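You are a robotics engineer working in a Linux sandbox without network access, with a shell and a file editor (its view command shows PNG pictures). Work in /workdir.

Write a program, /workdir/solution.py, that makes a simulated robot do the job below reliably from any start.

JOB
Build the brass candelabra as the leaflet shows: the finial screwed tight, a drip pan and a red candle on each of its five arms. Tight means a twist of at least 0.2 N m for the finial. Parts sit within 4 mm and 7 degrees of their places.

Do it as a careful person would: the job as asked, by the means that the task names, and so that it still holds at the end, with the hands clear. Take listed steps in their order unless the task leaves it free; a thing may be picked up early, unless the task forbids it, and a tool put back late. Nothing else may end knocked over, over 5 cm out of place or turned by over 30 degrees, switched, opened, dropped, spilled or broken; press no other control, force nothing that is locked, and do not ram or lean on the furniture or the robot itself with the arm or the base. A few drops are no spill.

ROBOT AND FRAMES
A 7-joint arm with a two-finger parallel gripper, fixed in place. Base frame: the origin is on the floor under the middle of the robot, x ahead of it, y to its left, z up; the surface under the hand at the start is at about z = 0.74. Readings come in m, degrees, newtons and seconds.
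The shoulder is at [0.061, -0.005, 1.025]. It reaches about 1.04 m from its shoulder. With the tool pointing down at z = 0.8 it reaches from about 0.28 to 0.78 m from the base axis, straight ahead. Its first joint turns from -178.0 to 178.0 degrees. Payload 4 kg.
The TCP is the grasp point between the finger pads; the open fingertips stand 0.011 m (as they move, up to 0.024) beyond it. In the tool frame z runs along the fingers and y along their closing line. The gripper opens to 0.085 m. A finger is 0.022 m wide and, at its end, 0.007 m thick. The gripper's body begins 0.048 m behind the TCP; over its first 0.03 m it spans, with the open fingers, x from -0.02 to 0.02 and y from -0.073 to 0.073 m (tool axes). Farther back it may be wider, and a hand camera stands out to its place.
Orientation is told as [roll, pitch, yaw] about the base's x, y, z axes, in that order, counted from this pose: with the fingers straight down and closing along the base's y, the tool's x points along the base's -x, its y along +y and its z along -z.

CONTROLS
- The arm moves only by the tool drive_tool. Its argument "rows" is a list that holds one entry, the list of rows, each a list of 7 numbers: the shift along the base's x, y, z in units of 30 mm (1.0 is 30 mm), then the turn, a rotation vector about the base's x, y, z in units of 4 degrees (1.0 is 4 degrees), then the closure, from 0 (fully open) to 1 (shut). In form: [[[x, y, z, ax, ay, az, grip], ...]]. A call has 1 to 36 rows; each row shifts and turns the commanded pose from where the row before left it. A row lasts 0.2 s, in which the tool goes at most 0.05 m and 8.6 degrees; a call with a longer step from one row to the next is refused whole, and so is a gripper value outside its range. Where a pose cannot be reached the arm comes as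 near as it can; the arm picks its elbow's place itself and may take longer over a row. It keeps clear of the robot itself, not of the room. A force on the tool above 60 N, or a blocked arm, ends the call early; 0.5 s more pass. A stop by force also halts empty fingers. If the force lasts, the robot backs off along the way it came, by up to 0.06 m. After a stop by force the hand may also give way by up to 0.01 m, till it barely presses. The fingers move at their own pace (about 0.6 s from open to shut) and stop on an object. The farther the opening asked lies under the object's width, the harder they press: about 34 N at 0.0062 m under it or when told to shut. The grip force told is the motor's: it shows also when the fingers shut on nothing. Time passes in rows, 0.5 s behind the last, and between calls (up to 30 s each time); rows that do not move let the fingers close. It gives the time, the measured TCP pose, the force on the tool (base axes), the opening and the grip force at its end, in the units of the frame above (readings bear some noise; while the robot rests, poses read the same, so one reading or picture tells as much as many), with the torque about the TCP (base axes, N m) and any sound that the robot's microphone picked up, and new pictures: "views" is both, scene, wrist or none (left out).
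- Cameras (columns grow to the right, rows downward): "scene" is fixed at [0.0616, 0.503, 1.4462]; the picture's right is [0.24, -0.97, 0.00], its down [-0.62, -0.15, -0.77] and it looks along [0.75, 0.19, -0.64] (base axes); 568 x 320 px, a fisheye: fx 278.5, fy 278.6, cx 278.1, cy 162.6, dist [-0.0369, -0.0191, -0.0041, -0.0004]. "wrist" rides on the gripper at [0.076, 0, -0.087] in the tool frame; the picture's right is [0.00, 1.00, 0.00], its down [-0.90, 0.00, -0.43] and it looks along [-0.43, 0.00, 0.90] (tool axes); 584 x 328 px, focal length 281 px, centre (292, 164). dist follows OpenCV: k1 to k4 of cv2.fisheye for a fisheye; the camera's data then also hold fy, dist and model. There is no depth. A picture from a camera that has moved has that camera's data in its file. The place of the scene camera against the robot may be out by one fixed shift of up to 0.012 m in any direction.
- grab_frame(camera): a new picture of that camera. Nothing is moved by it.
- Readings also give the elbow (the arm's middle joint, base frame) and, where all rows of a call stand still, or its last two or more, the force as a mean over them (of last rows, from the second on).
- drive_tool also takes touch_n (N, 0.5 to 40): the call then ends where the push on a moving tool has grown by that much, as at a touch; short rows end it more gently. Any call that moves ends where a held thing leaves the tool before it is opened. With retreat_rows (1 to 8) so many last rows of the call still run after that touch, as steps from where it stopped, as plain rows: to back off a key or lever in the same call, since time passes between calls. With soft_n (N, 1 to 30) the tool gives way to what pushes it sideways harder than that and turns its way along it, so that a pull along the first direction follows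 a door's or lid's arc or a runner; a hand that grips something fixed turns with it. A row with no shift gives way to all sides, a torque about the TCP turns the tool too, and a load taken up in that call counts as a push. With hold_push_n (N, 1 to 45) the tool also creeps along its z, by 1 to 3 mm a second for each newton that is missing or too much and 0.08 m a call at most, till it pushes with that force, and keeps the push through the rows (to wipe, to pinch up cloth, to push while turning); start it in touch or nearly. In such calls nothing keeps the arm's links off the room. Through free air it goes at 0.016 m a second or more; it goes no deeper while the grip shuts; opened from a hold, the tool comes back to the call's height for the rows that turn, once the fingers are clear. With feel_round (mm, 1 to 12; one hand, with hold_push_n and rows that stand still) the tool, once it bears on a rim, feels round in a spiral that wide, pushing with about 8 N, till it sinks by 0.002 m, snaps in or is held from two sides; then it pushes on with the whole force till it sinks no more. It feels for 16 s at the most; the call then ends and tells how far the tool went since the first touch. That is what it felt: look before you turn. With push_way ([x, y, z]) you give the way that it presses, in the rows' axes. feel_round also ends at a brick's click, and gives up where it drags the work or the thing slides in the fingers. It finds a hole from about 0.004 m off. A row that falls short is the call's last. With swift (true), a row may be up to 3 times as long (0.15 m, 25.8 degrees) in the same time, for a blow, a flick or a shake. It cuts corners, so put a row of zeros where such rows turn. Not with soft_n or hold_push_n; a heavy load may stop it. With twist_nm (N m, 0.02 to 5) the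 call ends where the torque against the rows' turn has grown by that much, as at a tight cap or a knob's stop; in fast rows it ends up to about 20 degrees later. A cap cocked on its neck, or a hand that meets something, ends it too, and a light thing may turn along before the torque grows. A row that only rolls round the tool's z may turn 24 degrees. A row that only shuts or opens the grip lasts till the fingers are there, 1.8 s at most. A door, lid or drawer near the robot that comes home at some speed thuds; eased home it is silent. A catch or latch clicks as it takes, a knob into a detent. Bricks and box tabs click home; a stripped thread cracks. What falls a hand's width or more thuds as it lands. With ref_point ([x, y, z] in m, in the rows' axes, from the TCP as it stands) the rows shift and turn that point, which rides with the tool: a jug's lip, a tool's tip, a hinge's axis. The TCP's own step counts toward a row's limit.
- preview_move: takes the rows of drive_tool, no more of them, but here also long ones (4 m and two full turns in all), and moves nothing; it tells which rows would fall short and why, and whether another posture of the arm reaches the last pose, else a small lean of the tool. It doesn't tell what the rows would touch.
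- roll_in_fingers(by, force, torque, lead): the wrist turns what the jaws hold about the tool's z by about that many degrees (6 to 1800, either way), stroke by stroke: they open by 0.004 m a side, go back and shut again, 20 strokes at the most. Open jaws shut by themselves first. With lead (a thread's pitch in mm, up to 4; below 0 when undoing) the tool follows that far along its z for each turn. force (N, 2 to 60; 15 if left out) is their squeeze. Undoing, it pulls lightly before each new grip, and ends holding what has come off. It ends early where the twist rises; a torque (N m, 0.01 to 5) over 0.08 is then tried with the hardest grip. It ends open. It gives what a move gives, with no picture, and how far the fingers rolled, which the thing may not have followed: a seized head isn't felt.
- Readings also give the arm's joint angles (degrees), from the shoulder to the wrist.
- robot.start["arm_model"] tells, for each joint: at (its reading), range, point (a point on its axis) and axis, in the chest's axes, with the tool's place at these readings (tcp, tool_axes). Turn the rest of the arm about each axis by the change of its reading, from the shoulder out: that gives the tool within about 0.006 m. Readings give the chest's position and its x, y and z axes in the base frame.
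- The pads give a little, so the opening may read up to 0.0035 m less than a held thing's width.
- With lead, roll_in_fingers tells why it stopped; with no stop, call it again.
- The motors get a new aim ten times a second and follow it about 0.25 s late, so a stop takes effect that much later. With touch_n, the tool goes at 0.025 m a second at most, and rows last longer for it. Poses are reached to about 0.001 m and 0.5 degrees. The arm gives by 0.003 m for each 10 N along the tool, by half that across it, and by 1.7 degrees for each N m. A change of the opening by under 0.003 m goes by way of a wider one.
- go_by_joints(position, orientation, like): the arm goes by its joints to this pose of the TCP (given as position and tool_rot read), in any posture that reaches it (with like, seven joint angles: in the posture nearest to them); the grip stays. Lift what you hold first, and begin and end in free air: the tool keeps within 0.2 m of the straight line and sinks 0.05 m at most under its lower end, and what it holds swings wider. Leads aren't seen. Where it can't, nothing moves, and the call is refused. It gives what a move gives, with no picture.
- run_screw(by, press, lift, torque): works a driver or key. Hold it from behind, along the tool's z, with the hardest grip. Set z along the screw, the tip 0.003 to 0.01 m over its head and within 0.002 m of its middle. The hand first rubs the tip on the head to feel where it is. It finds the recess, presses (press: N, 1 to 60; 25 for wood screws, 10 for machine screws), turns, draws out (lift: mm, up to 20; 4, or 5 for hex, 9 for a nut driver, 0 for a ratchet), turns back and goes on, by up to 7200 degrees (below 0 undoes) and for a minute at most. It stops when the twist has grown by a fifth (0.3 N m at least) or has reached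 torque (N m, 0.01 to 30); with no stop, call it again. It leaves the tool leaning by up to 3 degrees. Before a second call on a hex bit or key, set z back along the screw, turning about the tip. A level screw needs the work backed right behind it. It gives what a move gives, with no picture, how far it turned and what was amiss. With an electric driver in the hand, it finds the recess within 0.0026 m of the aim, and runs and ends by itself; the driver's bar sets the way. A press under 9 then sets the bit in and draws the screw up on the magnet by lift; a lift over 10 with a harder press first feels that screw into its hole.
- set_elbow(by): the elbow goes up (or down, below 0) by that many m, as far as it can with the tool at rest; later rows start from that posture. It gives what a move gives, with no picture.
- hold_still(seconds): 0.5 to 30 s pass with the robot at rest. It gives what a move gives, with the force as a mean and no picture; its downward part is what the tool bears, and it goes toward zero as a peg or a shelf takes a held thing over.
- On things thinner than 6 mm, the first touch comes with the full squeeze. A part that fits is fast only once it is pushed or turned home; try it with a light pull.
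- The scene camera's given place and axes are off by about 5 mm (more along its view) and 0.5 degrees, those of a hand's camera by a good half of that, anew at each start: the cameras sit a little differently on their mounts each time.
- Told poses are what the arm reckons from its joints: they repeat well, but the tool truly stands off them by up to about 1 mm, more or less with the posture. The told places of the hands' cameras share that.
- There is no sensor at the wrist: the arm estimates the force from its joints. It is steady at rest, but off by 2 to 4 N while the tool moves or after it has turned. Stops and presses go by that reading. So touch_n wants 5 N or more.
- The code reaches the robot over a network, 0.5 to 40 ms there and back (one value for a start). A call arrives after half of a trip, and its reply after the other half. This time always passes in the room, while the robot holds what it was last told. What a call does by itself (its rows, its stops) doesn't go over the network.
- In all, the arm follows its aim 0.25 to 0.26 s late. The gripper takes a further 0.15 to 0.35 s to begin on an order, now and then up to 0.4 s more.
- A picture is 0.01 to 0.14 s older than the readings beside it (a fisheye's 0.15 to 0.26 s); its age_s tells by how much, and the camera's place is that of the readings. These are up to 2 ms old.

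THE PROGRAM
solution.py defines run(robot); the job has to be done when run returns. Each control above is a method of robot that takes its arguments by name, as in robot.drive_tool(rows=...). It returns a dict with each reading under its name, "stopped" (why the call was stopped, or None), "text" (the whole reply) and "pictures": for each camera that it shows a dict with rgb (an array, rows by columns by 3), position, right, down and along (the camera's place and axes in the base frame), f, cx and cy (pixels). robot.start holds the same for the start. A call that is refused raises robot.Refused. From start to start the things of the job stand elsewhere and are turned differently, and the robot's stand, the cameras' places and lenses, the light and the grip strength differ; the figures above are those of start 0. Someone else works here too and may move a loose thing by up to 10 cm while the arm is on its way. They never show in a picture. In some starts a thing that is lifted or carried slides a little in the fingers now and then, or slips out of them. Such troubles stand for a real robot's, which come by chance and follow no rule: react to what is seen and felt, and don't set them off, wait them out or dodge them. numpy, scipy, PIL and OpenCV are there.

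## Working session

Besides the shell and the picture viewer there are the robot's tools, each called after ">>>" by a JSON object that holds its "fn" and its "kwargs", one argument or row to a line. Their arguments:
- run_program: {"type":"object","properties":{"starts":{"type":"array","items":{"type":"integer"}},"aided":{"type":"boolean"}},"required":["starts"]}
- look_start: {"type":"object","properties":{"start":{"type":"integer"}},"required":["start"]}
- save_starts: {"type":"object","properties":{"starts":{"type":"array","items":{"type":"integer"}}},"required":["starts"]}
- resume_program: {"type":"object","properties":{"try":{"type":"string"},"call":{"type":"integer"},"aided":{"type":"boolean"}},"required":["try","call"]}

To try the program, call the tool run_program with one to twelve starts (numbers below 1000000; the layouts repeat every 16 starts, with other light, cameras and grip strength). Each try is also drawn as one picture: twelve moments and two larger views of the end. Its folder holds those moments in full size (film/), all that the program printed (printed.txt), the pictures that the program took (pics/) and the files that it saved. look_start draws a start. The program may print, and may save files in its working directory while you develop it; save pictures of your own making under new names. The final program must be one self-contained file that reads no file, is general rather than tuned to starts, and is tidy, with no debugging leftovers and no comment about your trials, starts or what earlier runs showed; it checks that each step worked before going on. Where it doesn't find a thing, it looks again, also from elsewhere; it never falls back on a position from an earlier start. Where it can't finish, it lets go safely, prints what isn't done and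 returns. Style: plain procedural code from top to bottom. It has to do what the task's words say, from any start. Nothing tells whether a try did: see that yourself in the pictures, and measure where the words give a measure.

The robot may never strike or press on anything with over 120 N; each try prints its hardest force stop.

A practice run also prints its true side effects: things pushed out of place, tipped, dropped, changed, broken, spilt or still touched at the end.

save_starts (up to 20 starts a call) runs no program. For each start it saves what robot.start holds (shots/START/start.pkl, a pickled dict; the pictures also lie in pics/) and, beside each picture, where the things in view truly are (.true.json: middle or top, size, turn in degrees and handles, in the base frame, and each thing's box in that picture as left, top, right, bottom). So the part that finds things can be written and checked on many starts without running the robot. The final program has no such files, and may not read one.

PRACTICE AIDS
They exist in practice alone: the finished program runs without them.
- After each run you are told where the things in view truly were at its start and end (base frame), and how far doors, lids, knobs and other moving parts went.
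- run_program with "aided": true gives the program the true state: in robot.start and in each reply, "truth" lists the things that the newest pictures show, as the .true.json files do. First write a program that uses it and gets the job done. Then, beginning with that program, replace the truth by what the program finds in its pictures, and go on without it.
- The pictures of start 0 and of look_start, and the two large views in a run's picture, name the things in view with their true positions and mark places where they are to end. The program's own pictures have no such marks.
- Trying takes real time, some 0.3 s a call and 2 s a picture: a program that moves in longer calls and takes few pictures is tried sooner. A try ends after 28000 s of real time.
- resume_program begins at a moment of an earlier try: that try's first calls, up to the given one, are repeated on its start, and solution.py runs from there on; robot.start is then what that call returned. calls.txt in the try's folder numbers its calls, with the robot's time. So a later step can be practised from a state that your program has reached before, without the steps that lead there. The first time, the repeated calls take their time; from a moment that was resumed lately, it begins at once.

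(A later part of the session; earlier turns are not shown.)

```bash
cd /workdir && cat src/p7_job.py
```

```text
# ---------------------------------------------------------------- the stem

def enter(p, R, depth, push, spiral):
    """From just above p, where the part meets its opening, goes in by depth; feels round if it bears on the rim."""
    settle(p + UP * 0.003, R)
    if feel_to(p - UP * depth, R, 0.003, (8, 8)) > 0.0015:
        drive([W["aim"]] * 2, hold_push_n=push, feel_round=spiral, push_way=[0, 0, -1])
        W["aim"] = W["p"], W["R"]
    return W["p"][2] < p[2] - depth + 0.0015


def sits(part, views, give):
    """Whether the views bear out that the part is where it is taken to be."""
    views = [view for view in views if match(part, view, 1.5)["sight"] > 0.3]
    if not views:
        return False
    seen = refitted(part, views, give, 5)
    near = np.linalg.norm(seen["t"] - part["t"]) < 0.004 and angle_between(seen["R"][:, 2], part["R"][:, 2]) < 7
    if part["kind"] == "candle":
        head = np.array([spin(a) @ (0.005, 0, 0.09) for a in range(0, 360, 45)]) @ seen["R"].T + seen["t"]
        if np.mean([sample(view["wax"], project(view, head)) for view in views]) < 0.3:
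            return False
    return near and seen["share"] > 0.3


def verify(part, R, t, give=(3, 3, 0, 0, 0, 0)):
    """Looks whether the part that was let go sits in its place, if need be from other sides as well."""
    view = look()
    watch(view)
    part.update(R=R, t=t)
    if not sits(part, [view], give) and not sits(part, look_round(t + R @ middle_of(part["kind"]), 3), give):
        forget(part)
        raise Trouble(f"the {part['kind']} is not in its place")


def entry_heading():
    """The way that the socket points which takes the next arm."""
    return bearing(the("foot")["t"]) - 18


def onto_rod(part, depth):
    """Brings the held part over the rod and threads it on by depth."""
    kind, foot = part["kind"], the("foot")
    heading = bearing(foot["t"])
    if kind == "hub":
        heading += wrapped(facing(W["R"]) + entry_heading() - heading_of(part["R"][:, 0]) - heading, 72)
    for _ in range(3):
        p, R = pose_for(part, upright(part, heading), np.zeros(3), foot["t"] + UP * (ROD_TOP + 0.02))
        find_rod([show(part, p, R, 0.09, flipped=False)])
        p, R = pose_for(part, upright(part, heading), np.zeros(3), foot["t"] + UP * ROD_TOP)
        off_axis = angle_between(R[:, 2], -UP) > 5 or abs(part["hold"][1][0]) > 0.003
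        if kind == "finial" and off_axis or ease(p, R) < -10:
            break
        go(p + UP * 0.02, R)
        if enter(p, R, depth, 8, 4):
            return
        rise(0.02)
    part["purpose"] = "put down"
    raise Trouble(f"the {kind} does not go onto the rod")


def stack(part):
    """Threads the held part onto the rod and lowers it to its seat."""
    kind, foot = part["kind"], the("foot")
    onto_rod(part, 0.008)
    seat = foot["t"] + UP * SEATS[kind]
    above = 0.004 if kind == "thick" else 0.001
    if feel_to(*pose_for(part, part["R"], np.zeros(3), seat + UP * above)) > 0.008:
        rise(foot["t"][2] + ROD_TOP + 0.02 - part["t"][2], 0.015)
        raise Trouble(f"the {kind} sticks on the rod")
    heading = heading_of(part["R"][:, 0])
    release(part, "mounted")
    rise(max(0.07, foot["t"][2] + ROD_TOP + 0.03 - W["p"][2]))
    verify(part, spin(heading), seat)
    foot["hidden"] = 0.024, SEATS[kind] + SHAPES[kind]["profile"][:, 1].max()


def roll(by, lead, calls):
    """Rolls the finial in the fingers, by so much at a call, until the robot tells of a stop, which it returns."""
    for _ in range(calls):
        stopped = note(W["robot"].roll_in_fingers(by=by, force=15, torque=0.3, lead=lead))["stopped"]
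        if stopped:
            break
    W["aim"], W["closure"] = (W["p"], W["R"]), 1 - W["opening"] / WIDEST
    return stopped or ""


def screw_on(finial):
    """Sets the finial on the rod's thread and rolls it in the fingers until it is tight on its seat."""
    onto_rod(finial, 0.004)
    seat = the("foot")["t"] + UP * SEATS["finial"]
    seated = pose_for(finial, finial["R"], np.zeros(3), seat)[0]
    finial["state"] = "mounted"
    for _ in range(3):
        stopped = roll(720, 1.25, 4)
        W["tight"] = "torque asked for" in stopped and W["p"][2] < seated[2] + 0.004
        if W["tight"]:
            break
        if stopped:
            roll(-360, -1.25, 1)
        elif W["p"][2] < seated[2]:
            go(seated + UP * 0.003)
    release(finial, "mounted", 0.045)
    rise(0.04)
    verify(finial, np.eye(3), seat)


# ---------------------------------------------------------------- the arms

def clear_sweep():
    """Moves the foot if the arms, as they go round, would meet something, or if it stands out of easy reach."""
    foot, cells = the("foot"), map_cells()
    things = parts(state="loose") + parts(state="fallen")
    top, reach = heights(things), gap(cells, W["shoulder"])
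    slack = np.min([room_below(top, 0.062) - 0.132, room_below(top, 0.098) - 0.147, 0.66 - reach, reach - 0.5], axis=0)
    if slack[cell_of(foot["t"])] >= 0:
        return
    floor, spots = room_below(top, -0.01), cells[gap(cells, foot["t"]) < 0.13]
    way = np.min([floor[cell_of(foot["t"] + (spots - foot["t"]) * s)] for s in (0.4, 0.7, 1)], axis=0)
    score = np.minimum(slack[cell_of(spots)], 0.008) + 3 * np.minimum(way - 0.075, 0) - 0.1 * gap(spots, foot["t"])
    spot = spots[score.argmax()]
    if gap(spot, foot["t"]) < 0.005:
        return
    heading, lean, _ = best_grip("foot", foot["t"], things)
    p, R = grip_pose("foot", foot["t"], heading, lean)
    before = spin(heading) @ (-0.06, 0, 0.07)
    travel(p + before, R, 0.04, False)
    find_rod([look()])
    p, R = grip_pose("foot", foot["t"], heading, lean)
    go(p + UP * 0.07)
    feel_to(p)
    set_opening(0)
    by = spot - foot["t"]
    rise(0.012, 0.004)
    go(W["aim"][0] + by, step=0.008)
    rise(-0.012, 0.003)
    set_opening(0.04)
    move_mounted(by)
    go(p + by + UP * 0.07)
    go(p + by + before)
    find_rod([look()])


def plan_arms():
    """Chooses how the arms will stand at the end, and returns the loose parts that they would shut in."""
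    foot, plans = the("foot"), []
    near = [p for p in parts(state="loose") if p["kind"] != "arm" and gap(p["t"], foot["t"]) < 0.22]
    for heading in entry_heading() + np.arange(-36, 36, 6):
        arms = [new_part("arm", t, R) for R, t in sockets(dict(the("hub"), R=spin(heading)))]
        pans = [new_part("pan", cup_point(arm, CUP_SEATS["pan"])) for arm in arms]
        rooms = [plan_pick(p, others(p) + arms + pans * (p["kind"] in CUP_SEATS))[2] for p in near]
        shut_in = [p for p, room in zip(near, rooms) if room < 0.008]
        plans.append((sum(5 if p["kind"] == "candle" else 1 for p in shut_in) - sum(rooms), heading, shut_in))
    _, W["final heading"], shut_in = min(plans, key=lambda plan: plan[0])
    return [p for p in shut_in if p["kind"] != "candle"]


def turn_about_rod(angle, up=0.0):
    """Swings the tool about the rod."""
    (p, R), centre = W["aim"], the("foot")["t"]
    steps = np.linspace(0, 1, 2 + int(abs(angle) / 6))[1:]
    drive([(centre + spin(angle * s) @ (p - centre) + UP * up * s, spin(angle * s) @ R) for s in steps])


def turn_hub(angle):
    """Turns the hub by the cup of one of its arms, in as many swings as it takes."""
    centre, swings = the("foot")["t"], math.ceil(abs(angle) / 55 - 0.05)
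    maps, cloud = margins(parts(state="loose")), hand_skin(0.045)
    for swing in [angle / max(swings, 1)] * swings:
        options = []
        for arm, turn in itertools.product(parts("arm", "mounted"), (-90, -60, 60, 90, 120, 150, 180, 210, 240, 0)):
            heading = heading_of(arm["R"][:, 0]) + turn
            p, R = grip_pose("arm", cup_point(arm, 0), heading, 20)
            poses = [(centre + spin(swing * s) @ (p - centre), spin(swing * s) @ R) for s in (0, 0.5, 1)]
            if all(room_for(cloud @ B.T + q, maps) for q, B in poses):
                options.append((min(ease(q + UP * up, B) for q, B in poses for up in (0, 0.07)), heading, arm))
        comfort, heading, arm = max(options, key=lambda option: option[0], default=(0, 0, None))
        if comfort <= 0:
            raise Trouble("no cup is in reach to turn the hub by")
        p, R = grip_pose("arm", cup_point(arm, 0), heading, 20)
        travel(p + UP * 0.07, R, 0.045, False)
        find_cup(arm, look())
        if feel_to(*grip_pose("arm", cup_point(arm, 0), heading, 20)) > 0.003:
            W["stale"] = True
            raise Trouble("the fingers met something on their way to a cup")
        set_opening(0)
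        turn_about_rod(swing)
        move_mounted(0, swing)
        set_opening(0.045)
        rise(0.07)
    study_candelabra()


def turn_to_socket(heading):
    """The least turn of the hub that makes a free socket point to heading."""
    return min([wrapped(heading - heading_of(R[:, 0])) for R, _ in open_places("arm")], key=abs)


def hover_arm(arm):
    """Holds the arm before the free socket and sees both; sets the arm level again if it has swung down."""
    for _ in range(4):
        R, t = arm_place(the("hub"), entry_heading())
        p, tool = root_grip_pose(dict(R=R, t=t))
        view = show(arm, p + UP * 0.115, tool, 0.11, 0.06, True)
        if -12 < sag_of(arm) < 7 and arm["share"] > 0.4:
            find_rod([view])
            find_hub(view)
            return
        if sag_of(arm) > 0:
            level_arm(arm)
    arm["purpose"] = "put down"
    raise Trouble("an arm sits askew in the fingers")


def plug_in(arm):
    """Plugs the arm, held by its root, into the free socket, and by it turns the hub on for the next."""
    hub = the("hub")
    for _ in range(3):
        hover_arm(arm)
        R, t = arm_place(hub, entry_heading())
        p, tool = pose_for(arm, R, PEG_TIP, t + R @ (PEG_TIP * [1, 1, 0]))
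        settle(p + UP * 0.095, tool)
        if feel_to(p + UP * 0.007) < 0.004 and enter(p, tool, 0.006, 5, 3):
            if feel_to(*pose_for(arm, R, np.zeros(3), t + UP * 0.001)) < 0.004:
                break
        go(p + UP * 0.11, step=0.015)
    else:
        arm["purpose"] = "put down"
        raise Trouble("an arm does not go into its socket")
    heading = heading_of(R[:, 0])
    last = len(parts("arm", "mounted")) == 4
    angle = wrapped(W["final heading"] - heading, 72) if last else entry_heading() - 72 - heading
    turn_about_rod(angle)
    move_mounted(0, angle)
    release(arm, "mounted", 0.017)
    rise(0.025)
    turn_about_rod(-angle, 0.03)
    rise(0.06)
    set_opening(0.07)
    seat_arms()
    verify(arm, arm["R"], arm["t"], (0.5, 0.5, 0.5, 0, 1, 3))


def plan_socket(hold):
    """The heading of the socket, and the wrist's posture, in which an arm so held by its cup goes in most easily."""
    hub, options = the("hub"), []
    maps, cloud = margins(parts(state="loose"))[1:], hand_skin(0.045)
    for heading, flipped in itertools.product(range(0, 360, 6), (False, True)):
        R = spin(heading)
        p, tool = pose_for(dict(hold=hold), R, np.zeros(3), hub["t"] + R @ SOCKET)
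        comfort = min(ease(p + UP * up, tool, flipped) for up in (0, 0.11))
        if comfort > 3 and room_for(cloud @ tool.T + p, maps):
            options.append((min(comfort, 20) - abs(turn_to_socket(heading)) / 20 - 5 * flipped, heading, flipped))
    return max(options)[1:] if options else None


def fetch_fallen_arm(arm):
    """Takes up a fallen arm by its cup; if it can be plugged in so, a free socket is first turned to suit."""
    p, R, pivot, way, flipped = find_odd_grip(arm)
    hold = R.T @ arm["R"], (arm["t"] - p) @ R
    tool = hold[0].T
    socket = plan_socket(hold) if tool[2, 2] < -0.4 and tool[2, 0] > -0.6 and abs(tool[0, 1]) > 0.8 else None
    if socket and parts("arm", "mounted"):
        turn_hub(turn_to_socket(socket[0]))
    pick_oddly(arm, p, R, pivot, way, flipped)
    if socket and abs(turn_to_socket(socket[0])) < 15:
        arm.update(purpose="plug in by the cup", socket=socket)


def see_peg(arm, heading):
    """Looks at the arm that is held by its cup and at the hub; returns the socket and the peg's depth in it."""
    view = look()
    arm.update(refitted(arm, [view], (0.5, 0.5, 0.5, 1, 1, 1), 2, pivot=arm["t"] + arm["R"] @ arm["pivot"]))
    arm["hold"] = W["R"].T @ arm["R"], (arm["t"] - W["p"]) @ W["R"]
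    find_hub(without([arm], view))
    R, t = arm_place(the("hub"), heading)
    return R, t, t[2] - (arm["t"] + arm["R"] @ PEG_TIP)[2]


def plug_in_by_cup(arm):
    """Plugs in an arm that is held by its cup. That grip bears little push, so the eye takes the place of touch."""
    heading, flipped = arm["socket"]
    R, t = arm_place(the("hub"), heading)
    find_rod([show(arm, *pose_for(arm, R, np.zeros(3), t + UP * 0.06), 0.03, 0, flipped)])
    for _ in range(3):
        for above in (0.012, 0.003):
            settle(*pose_for(arm, R, PEG_TIP, t + R @ (PEG_TIP * [1, 1, 0]) + UP * above))
            R, t, _ = see_peg(arm, heading)
        p, tool = pose_for(arm, R, PEG_TIP, t + R @ (PEG_TIP * [1, 1, 0]))
        spiral = [(p + spin(a) @ (a / 600000, 0, -0.0025), tool) for a in range(0, 901, 45)]
        drive([(p + UP * 0.002, tool), (p, tool)] + spiral + [(p - UP * 0.004, tool), (p - UP * 0.007, tool)])
        R, t, depth = see_peg(arm, heading)
        if depth > 0.004:
            break
    else:
        rise(0.04, 0.01)
        arm["purpose"] = "put down"
        raise Trouble("a fallen arm does not go into its socket")
    feel_to(*pose_for(arm, R @ spin(0, 1), np.zeros(3), t), 0.003, (8, 8))
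    release(arm, "mounted")
    rise(0.07)
    seat_arms()
    verify(arm, arm["R"], arm["t"], (0.5, 0.5, 0.5, 0, 1, 3))
    if len(parts("arm", "mounted")) == 5:
        turn_hub(wrapped(W["final heading"] - heading_of(R[:, 0]), 72))


def fetch_arm():
    """Takes the outermost arm from the rack; arms that have fallen come last."""
    clear_sweep()
    if not parts("arm", "mounted"):
        for part in plan_arms():
            pick_any(part)
            put_down(part)
    racked = parts("arm", "loose")
    if not racked:
        return fetch_fallen_arm(parts("arm", "fallen")[0])
    if abs(turn_to_socket(entry_heading())) > 20 and parts("arm", "mounted"):
        turn_hub(turn_to_socket(entry_heading()))
    middle = W["holders"]["bar"][1] if "bar" in W["holders"] else racked[0]["t"]
    pick_arm(max(racked, key=lambda arm: gap(arm["t"], middle) - 0.05 * gap(arm["t"], the("foot")["t"])))


# ---------------------------------------------------------------- pans and candles

def next_cup(kind):
    """The farthest arm that still lacks a part of this kind."""
    return max(bare_arms(kind), key=lambda arm: gap(cup_point(arm, 0), W["shoulder"]))


def grip_at_cup(kind, lean):
    """The heading of the hand at the next cup, and the room that it has there."""
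    arm = next_cup(kind)
    cup = cup_point(arm, CUP_SEATS[kind])
    things = [p for p in parts() if p["state"] != "held" and p is not arm and
              (p["state"] != "mounted" or gap(p["t"], cup) > 0.03)]
    return best_grip(kind, cup, things, [max(lean, 0)])[::2]


def onto_cup(part):
    """Sets the held pan over, or the held candle into, the next cup that has none."""
    kind = part["kind"]
    arm, seat = next_cup(kind), CUP_SEATS[kind]
    for _ in range(4):
        lean = lean_for(part["hold"])
        heading, room = grip_at_cup(kind, lean)
        if room < 0:
            continue
        p, R = pose_for(part, upright(part, heading), np.zeros(3), cup_point(arm, CUP_RIM))
        find_cup(arm, show(part, p + UP * 0.025, R, 0.055, 0 if kind == "pan" else 0.03, False))
        if abs(lean_for(part["hold"]) - lean) > 5:
            continue
        p, R = pose_for(part, upright(part, heading, arm["R"][:, 2]), np.zeros(3), cup_point(arm, CUP_RIM))
        go(p + UP * 0.025, R)
        if enter(p, R, 0.006, 5, 3):
            home = pose_for(part, part["R"], np.zeros(3), cup_point(arm, seat + 0.001))
            if feel_to(*home, pushes=(8, 10, 10)) < 0.004:
                break
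        go(p + UP * 0.025, step=0.015)
    else:
        part["purpose"] = "put down"
        raise Trouble(f"a {kind} does not go onto its cup")
    release(part, "mounted")
    rise(0.06)
    part["hidden"] = (-1, 0.025) if kind == "candle" else (0, 0)
    verify(part, arm["R"], cup_point(arm, seat), (3, 3, 0, 2, 2, 0))


# ---------------------------------------------------------------- the job

ORDER = ("thick", "hub", "arm", "cover", "slim", "finial", "pan", "candle")
NAMES = dict(thick="thick baluster", hub="hub", arm="arms", cover="hub cover", slim="slim baluster", finial="finial",
             pan="drip pans", candle="candles")


def pick_any(part, leans=None):
    """Takes up a part in the usual grip if it stands upright and there is room for that, else in any grip."""
    if part["state"] == "loose" and plan_pick(part, others(part), leans)[2] > 0:
        pick(part, leans)
    else:
        pick_oddly(part, *find_odd_grip(part))


def in_the_way(arm):
    """Whether a fallen arm would hinder the mounting of the others, or be shut in by them."""
    points = body(arm)
    touches = cKDTree(np.vstack([body(other) for other in others(arm)])).query(points)[0].min() < 0.005
    return touches or points[:, 2].max() > W["table"] + 0.05 or gap(cup_point(arm, 0), the("foot")["t"]) < 0.14


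def fetch(kind):
    """Takes up the next part of this kind, or first of all one that has fallen."""
    if W["stale"]:
        survey()
    if not parts("foot") or len(parts(kind, "mounted")) == len(parts(kind)) < COUNT[kind]:
        W["stale"] = True
        raise Trouble(f"no {kind if parts('foot') else 'foot'} is to be seen")
    the("foot")["state"] = "mounted"
    fallen = [part for part in parts(state="fallen") if part["kind"] != "arm" or in_the_way(part)]
    if fallen:
        return pick_any(fallen[0])
    if len(parts(kind, "mounted")) == COUNT[kind]:
        return
    if kind == "arm":
        return fetch_arm()
    if kind == "thick":
        clear_sweep()
    if kind in ("cover", "pan") and not parts(kind, "mounted"):
        study_candelabra()
    leans = [lean for lean in GRIPS[kind][3] if kind not in CUP_SEATS or grip_at_cup(kind, lean)[1] > 0]
    part = max(parts(kind, "loose"), key=lambda part: min(plan_pick(part, others(part), leans)[2], 0.012) -
               0.001 * gap(part["t"], the("foot")["t"]))
    pick_any(part, leans)
    if kind == "candle" and part["pivot"][2] > 0.07 and grip_at_cup(kind, lean_for(part["hold"]))[1] > 0.004:
        part["purpose"] = "mount"


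def place(part):
    """Does with the held part what it was taken up for."""
    if part["purpose"] == "put down":
        put_down(part)
    elif part["purpose"] == "plug in by the cup":
        plug_in_by_cup(part)
    else:
        dict(arm=plug_in, finial=screw_on, pan=onto_cup, candle=onto_cup).get(part["kind"], stack)(part)


def mount_all(kind):
    """Mounts the parts of this kind, with some tries to spare; tells whether all are on."""
    troubles = []
    for _ in range(COUNT[kind] + 20):
        if len(parts(kind, "mounted")) == COUNT[kind] and not parts(state="held"):
            break
        try:
            if not parts(state="held"):
                fetch(kind)
            for part in parts(state="held"):
                place(part)
            troubles = []
        except Trouble as trouble:
            troubles.append(str(trouble))
            print(f"Setback: {trouble}.")
            if troubles.count(troubles[-1]) == 5:
                break
    return len(parts(kind, "mounted")) == COUNT[kind]


def check_work():
    """Looks the finished candelabra over; a pan or candle that is not in its place counts as missing again."""
    views = study_candelabra()
    for part in parts("pan") + parts("candle"):
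        give = (3, 3, 0.5, 3, 3, 0)
        if not sits(part, views, give) and not sits(part, look_round(part["t"] + middle_of(part["kind"]), 3), give):
            forget(part)
    return not missing()


def leave():
    """Sets down what is still held and lifts the open hand clear."""
    try:
        for part in parts(state="held"):
            put_down(part)
    except Trouble:
        for part in parts(state="held"):
            feel_to(W["p"] - UP * (body(part)[:, 2].min() - W["table"]))
            release(part, "fallen")
    set_opening(max(W["opening"], 0.04))
    go(np.r_[W["p"][:2], max(W["p"][2], W["table"] + 0.3)])


def run(robot):
    picture = robot.start["pictures"]["wrist"]
    W.update(robot=robot, parts=[], skins={}, holders={}, dropped=set(), fix=np.zeros(6), table=0.74, tone=None,
             closure=0.0, flipped=False, calibrated=False, stale=True, tight=False,
             clutter=np.zeros((MAP_CELLS, MAP_CELLS), np.float32), bare=np.zeros((MAP_CELLS, MAP_CELLS), bool))
    note(robot.start)
    W["aim"] = W["p"], W["R"]
    W["shoulder"] = np.array(robot.start["chest position"]) + np.array(robot.start["arm_model"]["point"][0]) * [1, 1, 0]
    W["mount"] = (picture["position"] - W["p"]) @ camera_axes(picture)
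    W["lens"], W["sight"] = (picture["position"] - W["p"]) @ W["R"], picture["along"] @ W["R"]
    try:
        go(np.r_[W["p"][:2], max(W["p"][2], 1.07)])
        for _ in range(3):
            if not all(mount_all(kind) for kind in ORDER) or check_work():
                break
    except (Trouble, robot.Refused) as trouble:
        print(f"Stopping: {trouble}.")
    leave()
    undone = [f"{NAMES[kind]} ({len(parts(kind, 'mounted'))} of {COUNT[kind]} on)" for kind in ORDER
              if len(parts(kind, "mounted")) < COUNT[kind]] + ["tightening the finial"] * (not W["tight"])
    print("Not done: " + ", ".join(undone) if undone else "The candelabra is built.")
```

```bash
cd /workdir && cat src/p6_grip.py
```

```text
# ---------------------------------------------------------------- gripping

# width, height of the fingers' lowest corner, height of the hold, and the leans of the hand that will do;
# for an arm this is the grip on its cup
GRIPS = dict(foot=(0.008, 0.155, 0.17, (25, 15)), thick=(0.0416, 0.009, 0.018, (25,)),
             hub=(0.0616, 0.004, 0.012, (25, 20)), cover=(0.0516, 0.0015, 0.006, (15, 20, 25)),
             slim=(0.0256, 0.018, 0.029, (20, 10, 30)), finial=(0.0264, 0.003, 0.009, (0,)),
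             pan=(0.055, 0.0015, 0.007, (25, 20, 30)), candle=(0.0174, 0.062, 0.076, (5, 10, 15, 20, 25)),
             arm=(0.0266, 0.014, 0.023, (25, 10)))
PLAY = 0.015  # how much wider than a part the fingers open
ROOT_LEAN, ROOT_WIDTH, ROOT_HOLD = 50, 0.0119, np.array([0.003, 0, 0.006])  # the grip on an arm's root block


def tcp_for(corner, R, width):
    """Where the TCP is when the lowest corner of the fingers is at this point."""
    return corner + R @ (0.011, 0, -fingertip(width))


def grip_pose(kind, t, heading, lean):
    """The pose of the tool that holds an upright part with its axis in the middle of the pads."""
    width, low, hold, _ = GRIPS[kind]
    slope, up = math.tan(math.radians(lean)) + 1e-6, hold - low
    ahead = (min(up / slope, 0.022 / math.cos(math.radians(lean)) - up * slope) - up * slope) / 2
    R = hand(heading, lean)
    return tcp_for(t + spin(heading) @ (-ahead, 0, low), R, width), R


def root_grip_pose(arm):
    R = arm["R"] @ hand(0, ROOT_LEAN)
    return tcp_for(arm["t"] + arm["R"] @ (0.005, 0, 0.002), R, ROOT_WIDTH), R


def best_grip(kind, t, things, leans=None):
    """The heading and lean that leave the hand most room round a part at t, and that room."""
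    maps, cloud, best = margins(things), hand_skin(GRIPS[kind][0] + PLAY), (-np.inf, 0, 0, -1)
    for rank, lean in enumerate(leans or GRIPS[kind][3]):
        for heading in bearing(t) + np.arange(-150, 151, 10):
            p, R = grip_pose(kind, t, heading, lean)
            comfort = min(ease(p, R), ease(p + UP * (0.13 if kind == "candle" else 0.11), R))
            if comfort > 0:
                room = room_for(cloud @ R.T + p, maps)
                score = 1000 * room + min(comfort, 25) / 8 - abs(wrapped(heading - bearing(t))) / 50 - rank
                best = max(best, (score + 20 * (room > 0), heading, lean, room))
    return best[1:]


def plan_pick(part, things, leans=None):
    heading, lean, room = best_grip(part["kind"], part["t"], things, leans)
    return heading, lean, room if room_for(body(part) + UP * 0.045, margins(things)[:1]) else 0


def confirm(part, give=FLAT):
    """Looks at a part from close by and takes over its place."""
    view = look()
    watch(view)
    seen = refitted(part, [view], give, 8)
    if W["stale"] or seen["share"] < 0.4:
        W["stale"] = True
        raise Trouble(f"things are no longer as they were round the {part['kind']}")
    part.update(seen)
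    return view


def close_on(part, p, R, width, pivot, way=UP):
    """Comes in along way round the part and grips it at pivot, a point in its own axes."""
    go(p + way * 0.03, R)
    blocked = feel_to(p, R) > 0.003
    if not blocked:
        if np.linalg.norm(W["p"] - p) > 0.001:
            go(p, R)
        set_opening(0)
    if blocked or not width - 0.007 < W["opening"] < width + 0.003:
        W["stale"] = True
        set_opening(max(width + PLAY, W["opening"] + 0.005))
        go(p + way * 0.1, R, 0.02)
        raise Trouble(f"the fingers did not get hold of the {part['kind']}")
    aside = (part["t"] + part["R"] @ pivot - W["p"]) @ W["R"][:, 1]
    hold = W["R"].T @ part["R"], (part["t"] - W["p"]) @ W["R"] - (0, aside, 0)
    part.update(state="held", hold=hold, pivot=pivot, hidden=(0, 0), purpose="mount")
    note(W["reply"])


def pick(part, leans=None):
    """Takes up a part that stands upright."""
    kind = part["kind"]
    width, _, hold, _ = GRIPS[kind]
    heading, lean, _ = plan_pick(part, others(part), leans)
    p, R = grip_pose(kind, part["t"], heading, lean)
    travel(p + UP * 0.075, R, width + PLAY, False)
    view = confirm(part)
    if kind == "hub":
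        turn_to_sockets(part, [view])
        part.update(refitted(part, [view], (5, 5, 0, 0, 0, 5)))
    close_on(part, *grip_pose(kind, part["t"], heading, lean), width, UP * hold)
    rise(0.035, 0.012)


def pick_arm(arm):
    """Takes an arm by its root block, levels it so that its peg is free, and draws it out of the rack."""
    p, R = root_grip_pose(arm)
    travel(p + UP * 0.07, R, 0.034, True)
    confirm(arm, (5, 5, 0.2, 0, 0.2, 3))
    close_on(arm, *root_grip_pose(arm), ROOT_WIDTH, ROOT_HOLD)
    peg = ARM_PEG.mean(0)
    p, R = pose_for(arm, spin(heading_of(arm["R"][:, 0]), 0.5), peg, arm["t"] + arm["R"] @ peg)
    go(p + UP * 0.002, R)
    rise(0.026, 0.004)


def pose_for(part, R, point, target):
    """The pose of the tool that turns the held part to R and brings this point of it to target."""
    tool = R @ part["hold"][0].T
    return target - R @ point - tool @ part["hold"][1], tool


def upright(part, heading, axis=UP):
    """The held part's axes when it is set along axis and the hand faces heading."""
    R = spin(heading - facing(W["R"])) @ part["R"]
    across = np.cross(R[:, 2], axis)
    return turned(unit(across) * math.radians(angle_between(R[:, 2], axis))) @ R


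def lean_for(hold):
    """The lean of the hand at which a part so held is upright."""
    return math.degrees(math.atan2(hold[0][0, 2], -hold[0][2, 2]))


def release(part, state, width=None):
    part["state"] = state
    set_opening(width or W["opening"] + PLAY)


def shifted_holds(part, view, pivot):
    """The likeliest poses of a held part that has turned and slid between the pads."""
    axes, guesses = W["R"], []
    shifts = np.mgrid[-15:16, 0:1, -15:16].reshape(3, -1).T / 1000 @ axes.T
    for pitch in range(-99, 100, 3) if part["kind"] == "arm" else range(-40, 41, 4):
        turn = turned(axes[:, 1] * math.radians(pitch))
        R, t = turn @ part["R"], pivot + turn @ (part["t"] - pivot)
        points, _, normal, _ = [e[::2] for e in sketch(dict(part, R=R, t=t), view)]
        score, count = sharpness(view, project(view, (t + shifts)[:, None] + points @ R.T), normal)
        score = score / np.maximum(count, 0.6 * len(points)) - 2 * np.linalg.norm(shifts, axis=1)
        guesses.append((score.max() - min(abs(pitch), 40) / 1000, dict(part, R=R, t=t + shifts[score.argmax()])))
    return [refitted(guess, [view], (2, 0.3, 2, 0.2, 3, 0.2), 0, axes=axes, pivot=pivot)
            for _, guess in sorted(guesses, key=lambda guess: -guess[0])[:5]]


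def study_hold(part, view):
    """Finds in the view how the part sits in the fingers; returns the view with the part masked out."""
    axes, kind = W["R"], part["kind"]
    pivot = part["t"] + part["R"] @ part["pivot"]
    length = match(part, view, 1.5)["count"] * (0.5 if kind == "arm" else 1)
    if part["purpose"] != "mount":
        unmoved = refitted(part, [view], (1.5, 0.3, 1.5, 2, 2, 2), 3, axes=axes, pivot=pivot)
    else:
        unmoved = refitted(part, [view], (1, 1, 0.1, 1, 1, 1) if kind in ("arm", "candle") else FLAT, 3, pivot=pivot)
    best = max([unmoved] + shifted_holds(part, view, pivot), key=lambda guess: 0.12 * (guess is unmoved) +
               guess["share"] * min(1.0, match(guess, view, 1.5)["count"] / length))
    part.update(R=best["R"], t=best["t"], share=best["share"], hold=(axes.T @ best["R"], (best["t"] - W["p"]) @ axes))
    return without([part], view)


def show(part, p, R, back=0.0, aside=0.0, flipped=None):
    """Holds the part a little before its place, so that one picture has both, and sees how it sits in the fingers."""
    travel(p + spin(facing(R)) @ (-back, aside, 0), R, None, flipped)
    view = study_hold(part, look())
    watch(view)
    return view


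# ---------------------------------------------------------------- setting things right

# the tilt from which a part rocks back onto its base, and the height from which it may be let go
STEADY = dict(foot=(5, 0.002), thick=(17, 0.003), slim=(17, 0.003), finial=(22, 0.004), candle=(5, 0.002),
              hub=(68, 0.02), cover=(74, 0.02), pan=(74, 0.02), arm=(-1, 0.002))


def free_place(cloud, poses, later=()):
    """The spot, axes and wrist posture with which points over the table have most room and the tool takes its poses.

    The later poses are for the wrist's usual posture.
    """
    things = [part for part in parts() if part["state"] != "held"]
    maps, cells = margins(things), map_cells()[::10, ::10].reshape(-1, 3)
    reach = gap(cells, W["shoulder"])
    worth = 10 * np.minimum(room_below(heights(things), -0.01)[cell_of(cells)], 0.075) - 0.4 * gap(cells, W["p"])
    worth -= 9 * ((reach < 0.38) | (reach > 0.65)) + sum(0.5 * (gap(cells, foot["t"]) < 0.21) for foot in parts("foot"))
    options = []
    for k, heading, flipped in itertools.product(np.argsort(-worth)[:120], range(0, 360, 15), (False, True)):
        turn = spin(heading)
        comfort = min(ease(cells[k] + turn @ p + UP * up, turn @ R, flipped) for p, R in poses for up in (0, 0.1))
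        if comfort > 0:
            comfort = min([comfort] + [ease(cells[k] + turn @ p, turn @ R) for p, R in later])
            room = room_for(cloud @ turn.T + cells[k], maps)
            score = worth[k] + 20 * room + min(comfort, 20) / 100 + (comfort > 0) - 0.1 * (flipped != W["flipped"])
            if room > 0:
                options.append((score, cells[k], turn, flipped))
    if not options:
        raise Trouble("there is no free place on the table")
    return max(options, key=lambda option: option[0])[1:]


def standing_turn(kind, hold, cloud):
    """The tool's axes (heading 0) in which a part so held stands most nearly upright, or None if it would fall over."""
    exact, points = lean_for(hold), skin(kind) @ hold[0].T + hold[1]
    for lean in sorted([np.clip(exact, -45, 85), *range(-45, 86, 5)], key=lambda lean: abs(wrapped(lean - exact))):
        if abs(wrapped(lean - exact)) > STEADY[kind][0]:
            return None
        R = hand(0, lean)
        if (points @ R[2]).min() - lowest(cloud, R) < STEADY[kind][1]:
            return R


def lowest(cloud, R):
    """How far under the TCP the hand reaches, with a margin that grows with the distance."""
    return (cloud @ R[2] - 0.05 * abs(cloud[:, 2])).min()


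def resting_pose(part):
    """The tool's pose over a spot (heading 0) that stands the held part there or, failing that, lays it flat."""
    cloud, points = hand_skin(W["opening"]), skin(part["kind"]) @ part["hold"][0].T + part["hold"][1]
    R = standing_turn(part["kind"], part["hold"], cloud)
    if R is None:
        turns = [turned((a, 0, 0)) @ hand(0, lean) for lean in range(-30, 61, 5) for a in np.arange(-0.6, 0.7, 0.1)]
        R = min(turns, key=lambda R: np.ptp(points @ R[2]) + max((points @ R[2]).min() - lowest(cloud, R), 0) * 3 +
                0.01 * np.linalg.norm(R - hand(0, 15)))
    middle = R @ points.mean(0)
    return -np.r_[middle[:2], min((points @ R[2]).min(), lowest(cloud, R))], R


def put_down(part):
    """Stands or lays the held part on a free spot away from the candelabra."""
    kind = part["kind"]
    part["purpose"] = "put down"
    p, R = resting_pose(part)
    axis = R @ part["hold"][0][:, 2]
    lying = abs(axis[2]) < 0.7 and kind not in ("hub", "cover", "pan")
    later = [(UP * 0.015, hand(heading_of(axis), -30))] if lying else []
    cloud = np.vstack([hand_skin(W["opening"] + PLAY), skin(kind) @ part["hold"][0].T + part["hold"][1]])[::2] @ R.T + p
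    spot, turn, flipped = free_place(cloud, [(p, R)], later)
    show(part, spot + turn @ p + UP * 0.04, turn @ R, flipped=flipped)
    p, R = resting_pose(part)
    p, R = spot + turn @ p, turn @ R
    go(p + UP * 0.015, R)
    feel_to(p, pushes=(8, 10))
    release(part, "loose")
    rise(0.08, 0.02)
    if angle_between(part["R"][:, 2], UP) < 5 and kind != "arm":
        part["t"], part["R"] = np.r_[part["t"][:2], W["table"]], spin(heading_of(part["R"][:, 0]))
    else:
        look_for(part)


def sag_of(arm):
    """By how many degrees the arm has swung down in the fingers that hold its root."""
    along = hand(0, ROOT_LEAN) @ arm["hold"][0][:, 0]
    return -heading_of(along[::2])


def level_arm(arm):
    """Rolls the low end of an arm that has swung down on a free stretch of the table, which turns it back up."""
    sags = np.arange(-1, min(sag_of(arm) + 12, 90), 2)
    bodies = [(skin("arm") - arm["pivot"]) @ spin(0, sag).T for sag in sags]
    high = np.array([-points[:, 2].min() for points in bodies])
    way = np.c_[np.cumsum(high) * math.radians(2) - 0.09, 0 * high, high]
    R = hand(0, ROOT_LEAN)
    tcps = way - R @ (arm["hold"][1] + arm["hold"][0] @ arm["pivot"])
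    cloud = np.vstack([points[::3] + w for points, w in zip(bodies[::4], way[::4])] +
                      [hand_skin(ROOT_WIDTH)[::3] @ R.T + p for p in tcps[::12]])
    spot, turn, flipped = free_place(cloud, [(tcps[0], R), (tcps[-1], R)])
    tcps, R = spot + tcps @ turn.T, turn @ R
    travel(tcps[-1] + UP * 0.015, R, None, flipped)
    drive([(p, R) for p in tcps[::-1]] + [(tcps[0], R)] * 2, touch_n=25)
    level = R.T @ turn
    arm["hold"] = level, arm["hold"][1] + (arm["hold"][0] - level) @ arm["pivot"]
    rise(0.03, 0.015)


def odd_grips(part):
    """Grips across the axis of a part in any pose that keep the hand off the table: (worth, p, R, pivot, flipped)."""
    kind, width = part["kind"], GRIPS[part["kind"]][0]
    holds = dict(candle=(0.076, 0.06, 0.04, 0.02), pan=(0.007, 0.004)).get(kind, (GRIPS[kind][2],))
    pads = [(0, 0.009), (0, 0.006), (0, 0.003), (0.007, 0.003), (-0.007, 0.003)]  # aside, and back from the tips
    floor = W["table"] + cv2.dilate(W["clutter"], disc(0.002))
    closed, found = hand_skin(width)[::2], []
    cloud = np.vstack([closed, hand_skin(min(width + PLAY, WIDEST))[::2]])
    first = heading_of(part["R"][2])
    for turn, lean in itertools.product(first + np.arange(0, 360, 15), range(-180, 180, 6)):
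        R = part["R"] @ hand(turn, lean)
        if R[2, 2] > -0.3 or abs(R[2, 1]) > 0.55:
            continue
        for (i, hold), (j, (aside, back)) in itertools.product(enumerate(holds), enumerate(pads)):
            pivot = SHAPES[kind]["centre"] + UP * hold
            p = part["t"] + part["R"] @ pivot - R @ (aside, 0, fingertip(width) - back)
            comfort, flipped = max((min(ease(p, R, f), ease(p + UP * 0.1, R, f), 20) - 5 * f, f) for f in (False, True))
            points = cloud @ R.T + p
            x, y, z = ((body(part) - p) @ R).T
            wider = (abs(x) < 0.012) & (z < fingertip(width) + 0.001) & (abs(abs(y) - width / 2 - 0.0115) < 0.01)
            above = (points[:, 2] - 0.05 * abs(cloud[:, 2]) > floor[cell_of(points)]).all()
            if comfort > 0 and above and not wider.any():
                stands = -36 <= lean <= 66 if kind == "arm" else \
                    standing_turn(kind, (R.T @ part["R"], (part["t"] - p) @ R), closed) is not None
                worth = 8 * stands + comfort / 10 - 5 * abs(R[2, 1]) - i - min(j, 3) / 2 - abs(lean - 20) / 100
                found.append((worth, p, R, pivot, flipped))
    return sorted(found, key=lambda grip: -grip[0])


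def plan_odd_grip(part):
    """The best of the odd grips, with a way in and out that is clear of the other parts."""
    cloud = hand_skin(min(GRIPS[part["kind"]][0] + PLAY, WIDEST))
    own, near = cKDTree(body(part)), cKDTree(np.vstack([body(other) for other in others(part)]))
    floor, maps, best = W["table"] + W["clutter"], margins(others(part))[:1], (-np.inf,)
    for worth, p, R, pivot, flipped in odd_grips(part):
        if worth + 5 < best[0]:
            break
        points = cloud @ R.T + p
        outward = [unit((p - foot["t"]) * [1, 1, 0]) for foot in parts("foot")]
        for rank, way in enumerate([UP, -R[:, 2]] + [unit(v + 0.25 * UP) for v in outward]):
            swept = np.vstack([points + way * s for s in np.arange(0, 0.101, 0.0125)])
            carried = np.vstack([body(part) + way * s for s in np.arange(0.0125, 0.101, 0.0125)])
            room = near.query(swept, distance_upper_bound=0.012)[0].min(initial=0.012)
            free = (room > 0.004 and own.query(swept, distance_upper_bound=0.003)[0].min() > 0.003 and
                    (swept[:, 2] > floor[cell_of(swept)]).all() and ease(p + way * 0.1, R, flipped) > 0 and
                    room_for(np.vstack([points, body(part)]) + way * 0.1, maps))
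            if free:
                snag = near.query(carried, distance_upper_bound=0.003)[0].min() < 0.003
                grip = worth + 400 * room - rank / 2 - 6 * snag, p, R, pivot, way, flipped
                best = grip if grip[0] > best[0] else best
    return best[1:]


def pushes_for(part, near, floor):
    """Shifts along the table that leave the part more room and in easier reach, with their gain."""
    points, middle = body(part), part["t"] + part["R"] @ middle_of(part["kind"])
    shifts = np.array([np.zeros(3)] + [spin(a)[:, 0] * far for a in range(0, 360, 15) for far in (0.03, 0.05, 0.08)])
    worth = np.minimum(room_below(heights(others(part)), -0.01)[cell_of(middle + shifts)], 0.07)
    worth -= np.maximum(abs(gap(middle + shifts, W["shoulder"]) - 0.51) - 0.13, 0)
    tight, found = min(near.query(points)[0].min(), 0.003), []
    for shift, gain in zip(shifts, worth - worth[0]):
        swept = np.vstack([points + shift * s for s in (0.25, 0.5, 0.75, 1)])
        if gain > 0.005 and (swept[:, 2] > floor[cell_of(swept)] - 0.004).mean() > 0.99 and \
                near.query(swept, distance_upper_bound=0.004)[0].min() >= tight:
            found.append((gain, shift))
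    return found


def plan_push(part):
    """A way for the shut fingers to push the part into the open: their pose, their shift, and their way in and out."""
    cloud, middle = hand_skin(0)[::2], part["t"] + part["R"] @ middle_of(part["kind"])
    near, maps = cKDTree(np.vstack([body(other) for other in others(part)])), margins(others(part))[:1]
    floor = W["table"] + cv2.dilate(W["clutter"], disc(0.002))
    own, options = cv2.erode(cv2.dilate(heights([part]), disc(0.006)), disc(0.004)), []
    for (gain, shift), turn, lean, behind in itertools.product(
            pushes_for(part, near, floor), range(-120, 121, 20), (0, 20, 40, 55), np.arange(-0.003, 0.08, 0.006)):
        R = hand(bearing(middle) + turn, lean)
        p = tcp_for(middle - unit(shift) * behind, R, 0)
        points = cloud[cloud[:, 2] > -0.03] @ R.T + p
        lift = (np.maximum(own, floor)[cell_of(points)] - points[:, 2]).max() + 0.002
        bite = max((own[cell_of(points + shift * s)] - points[:, 2] - lift).max() for s in (0.2, 0.4, 0.6))
        comfort = min(ease(p + UP * up + shift * s, R) for up, s in ((lift, 0), (lift, 1), (lift + 0.1, 0)))
        if bite > 0.003 and comfort > 0:
            worth = gain + 4 * min(bite, 0.012) + min(comfort, 15) / 2000 - 0.3 * behind
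            options.append((worth, p + UP * lift, R, shift))
    for _, p, R, shift in sorted(options, key=lambda option: -option[0]):
        for way in (UP, unit(UP - 2 * R[:, 2])):
            steps = np.linspace(0, 1, 6)[:, None]
            path = p + np.vstack([shift * steps, way * 0.1 * steps, shift + way * 0.1 * steps])
            swept = (cloud @ R.T + path[:, None]).reshape(-1, 3)
            if (swept[:, 2] > floor[cell_of(swept)]).all() and room_for(cloud @ R.T + p + way * 0.1, maps) and \
                    near.query(swept, distance_upper_bound=0.006)[0].min() > 0.005:
                return p, R, shift, way


def find_odd_grip(part):
    """An odd grip on the part. Where there is none, the part is pushed into the open and looked at again."""
    grip = plan_odd_grip(part)
    if grip:
        return grip
    push = plan_push(part)
    W["stale"] |= push is None
    if push:
        p, R, shift, way = push
        travel(p + way * 0.1, R, 0, False)
        if feel_to(p, pushes=(8, 10)) < 0.003:
            feel_to(p + shift, pushes=(8, 10))
        moved = (W["p"] - p) * [1, 1, 0]
        feel_to(W["p"] + way * 0.1, pushes=(10, 14))
        look_for(part, moved)
    raise Trouble(f"there was no room to grip the {part['kind']}")


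def pick_oddly(part, p, R, pivot, way, flipped):
    """Takes up a part that has fallen, or that stands where the usual grip has no room."""
    width = GRIPS[part["kind"]][0]
    travel(p + way * 0.1, R, width + PLAY, flipped)
    watch(look())
    if W["stale"]:
        raise Trouble(f"things are no longer as they were round the {part['kind']}")
    close_on(part, p, R, width, pivot, way)
    part["purpose"] = "put down"
    feel_to(p + way * 0.1, pushes=(10, 14))
```

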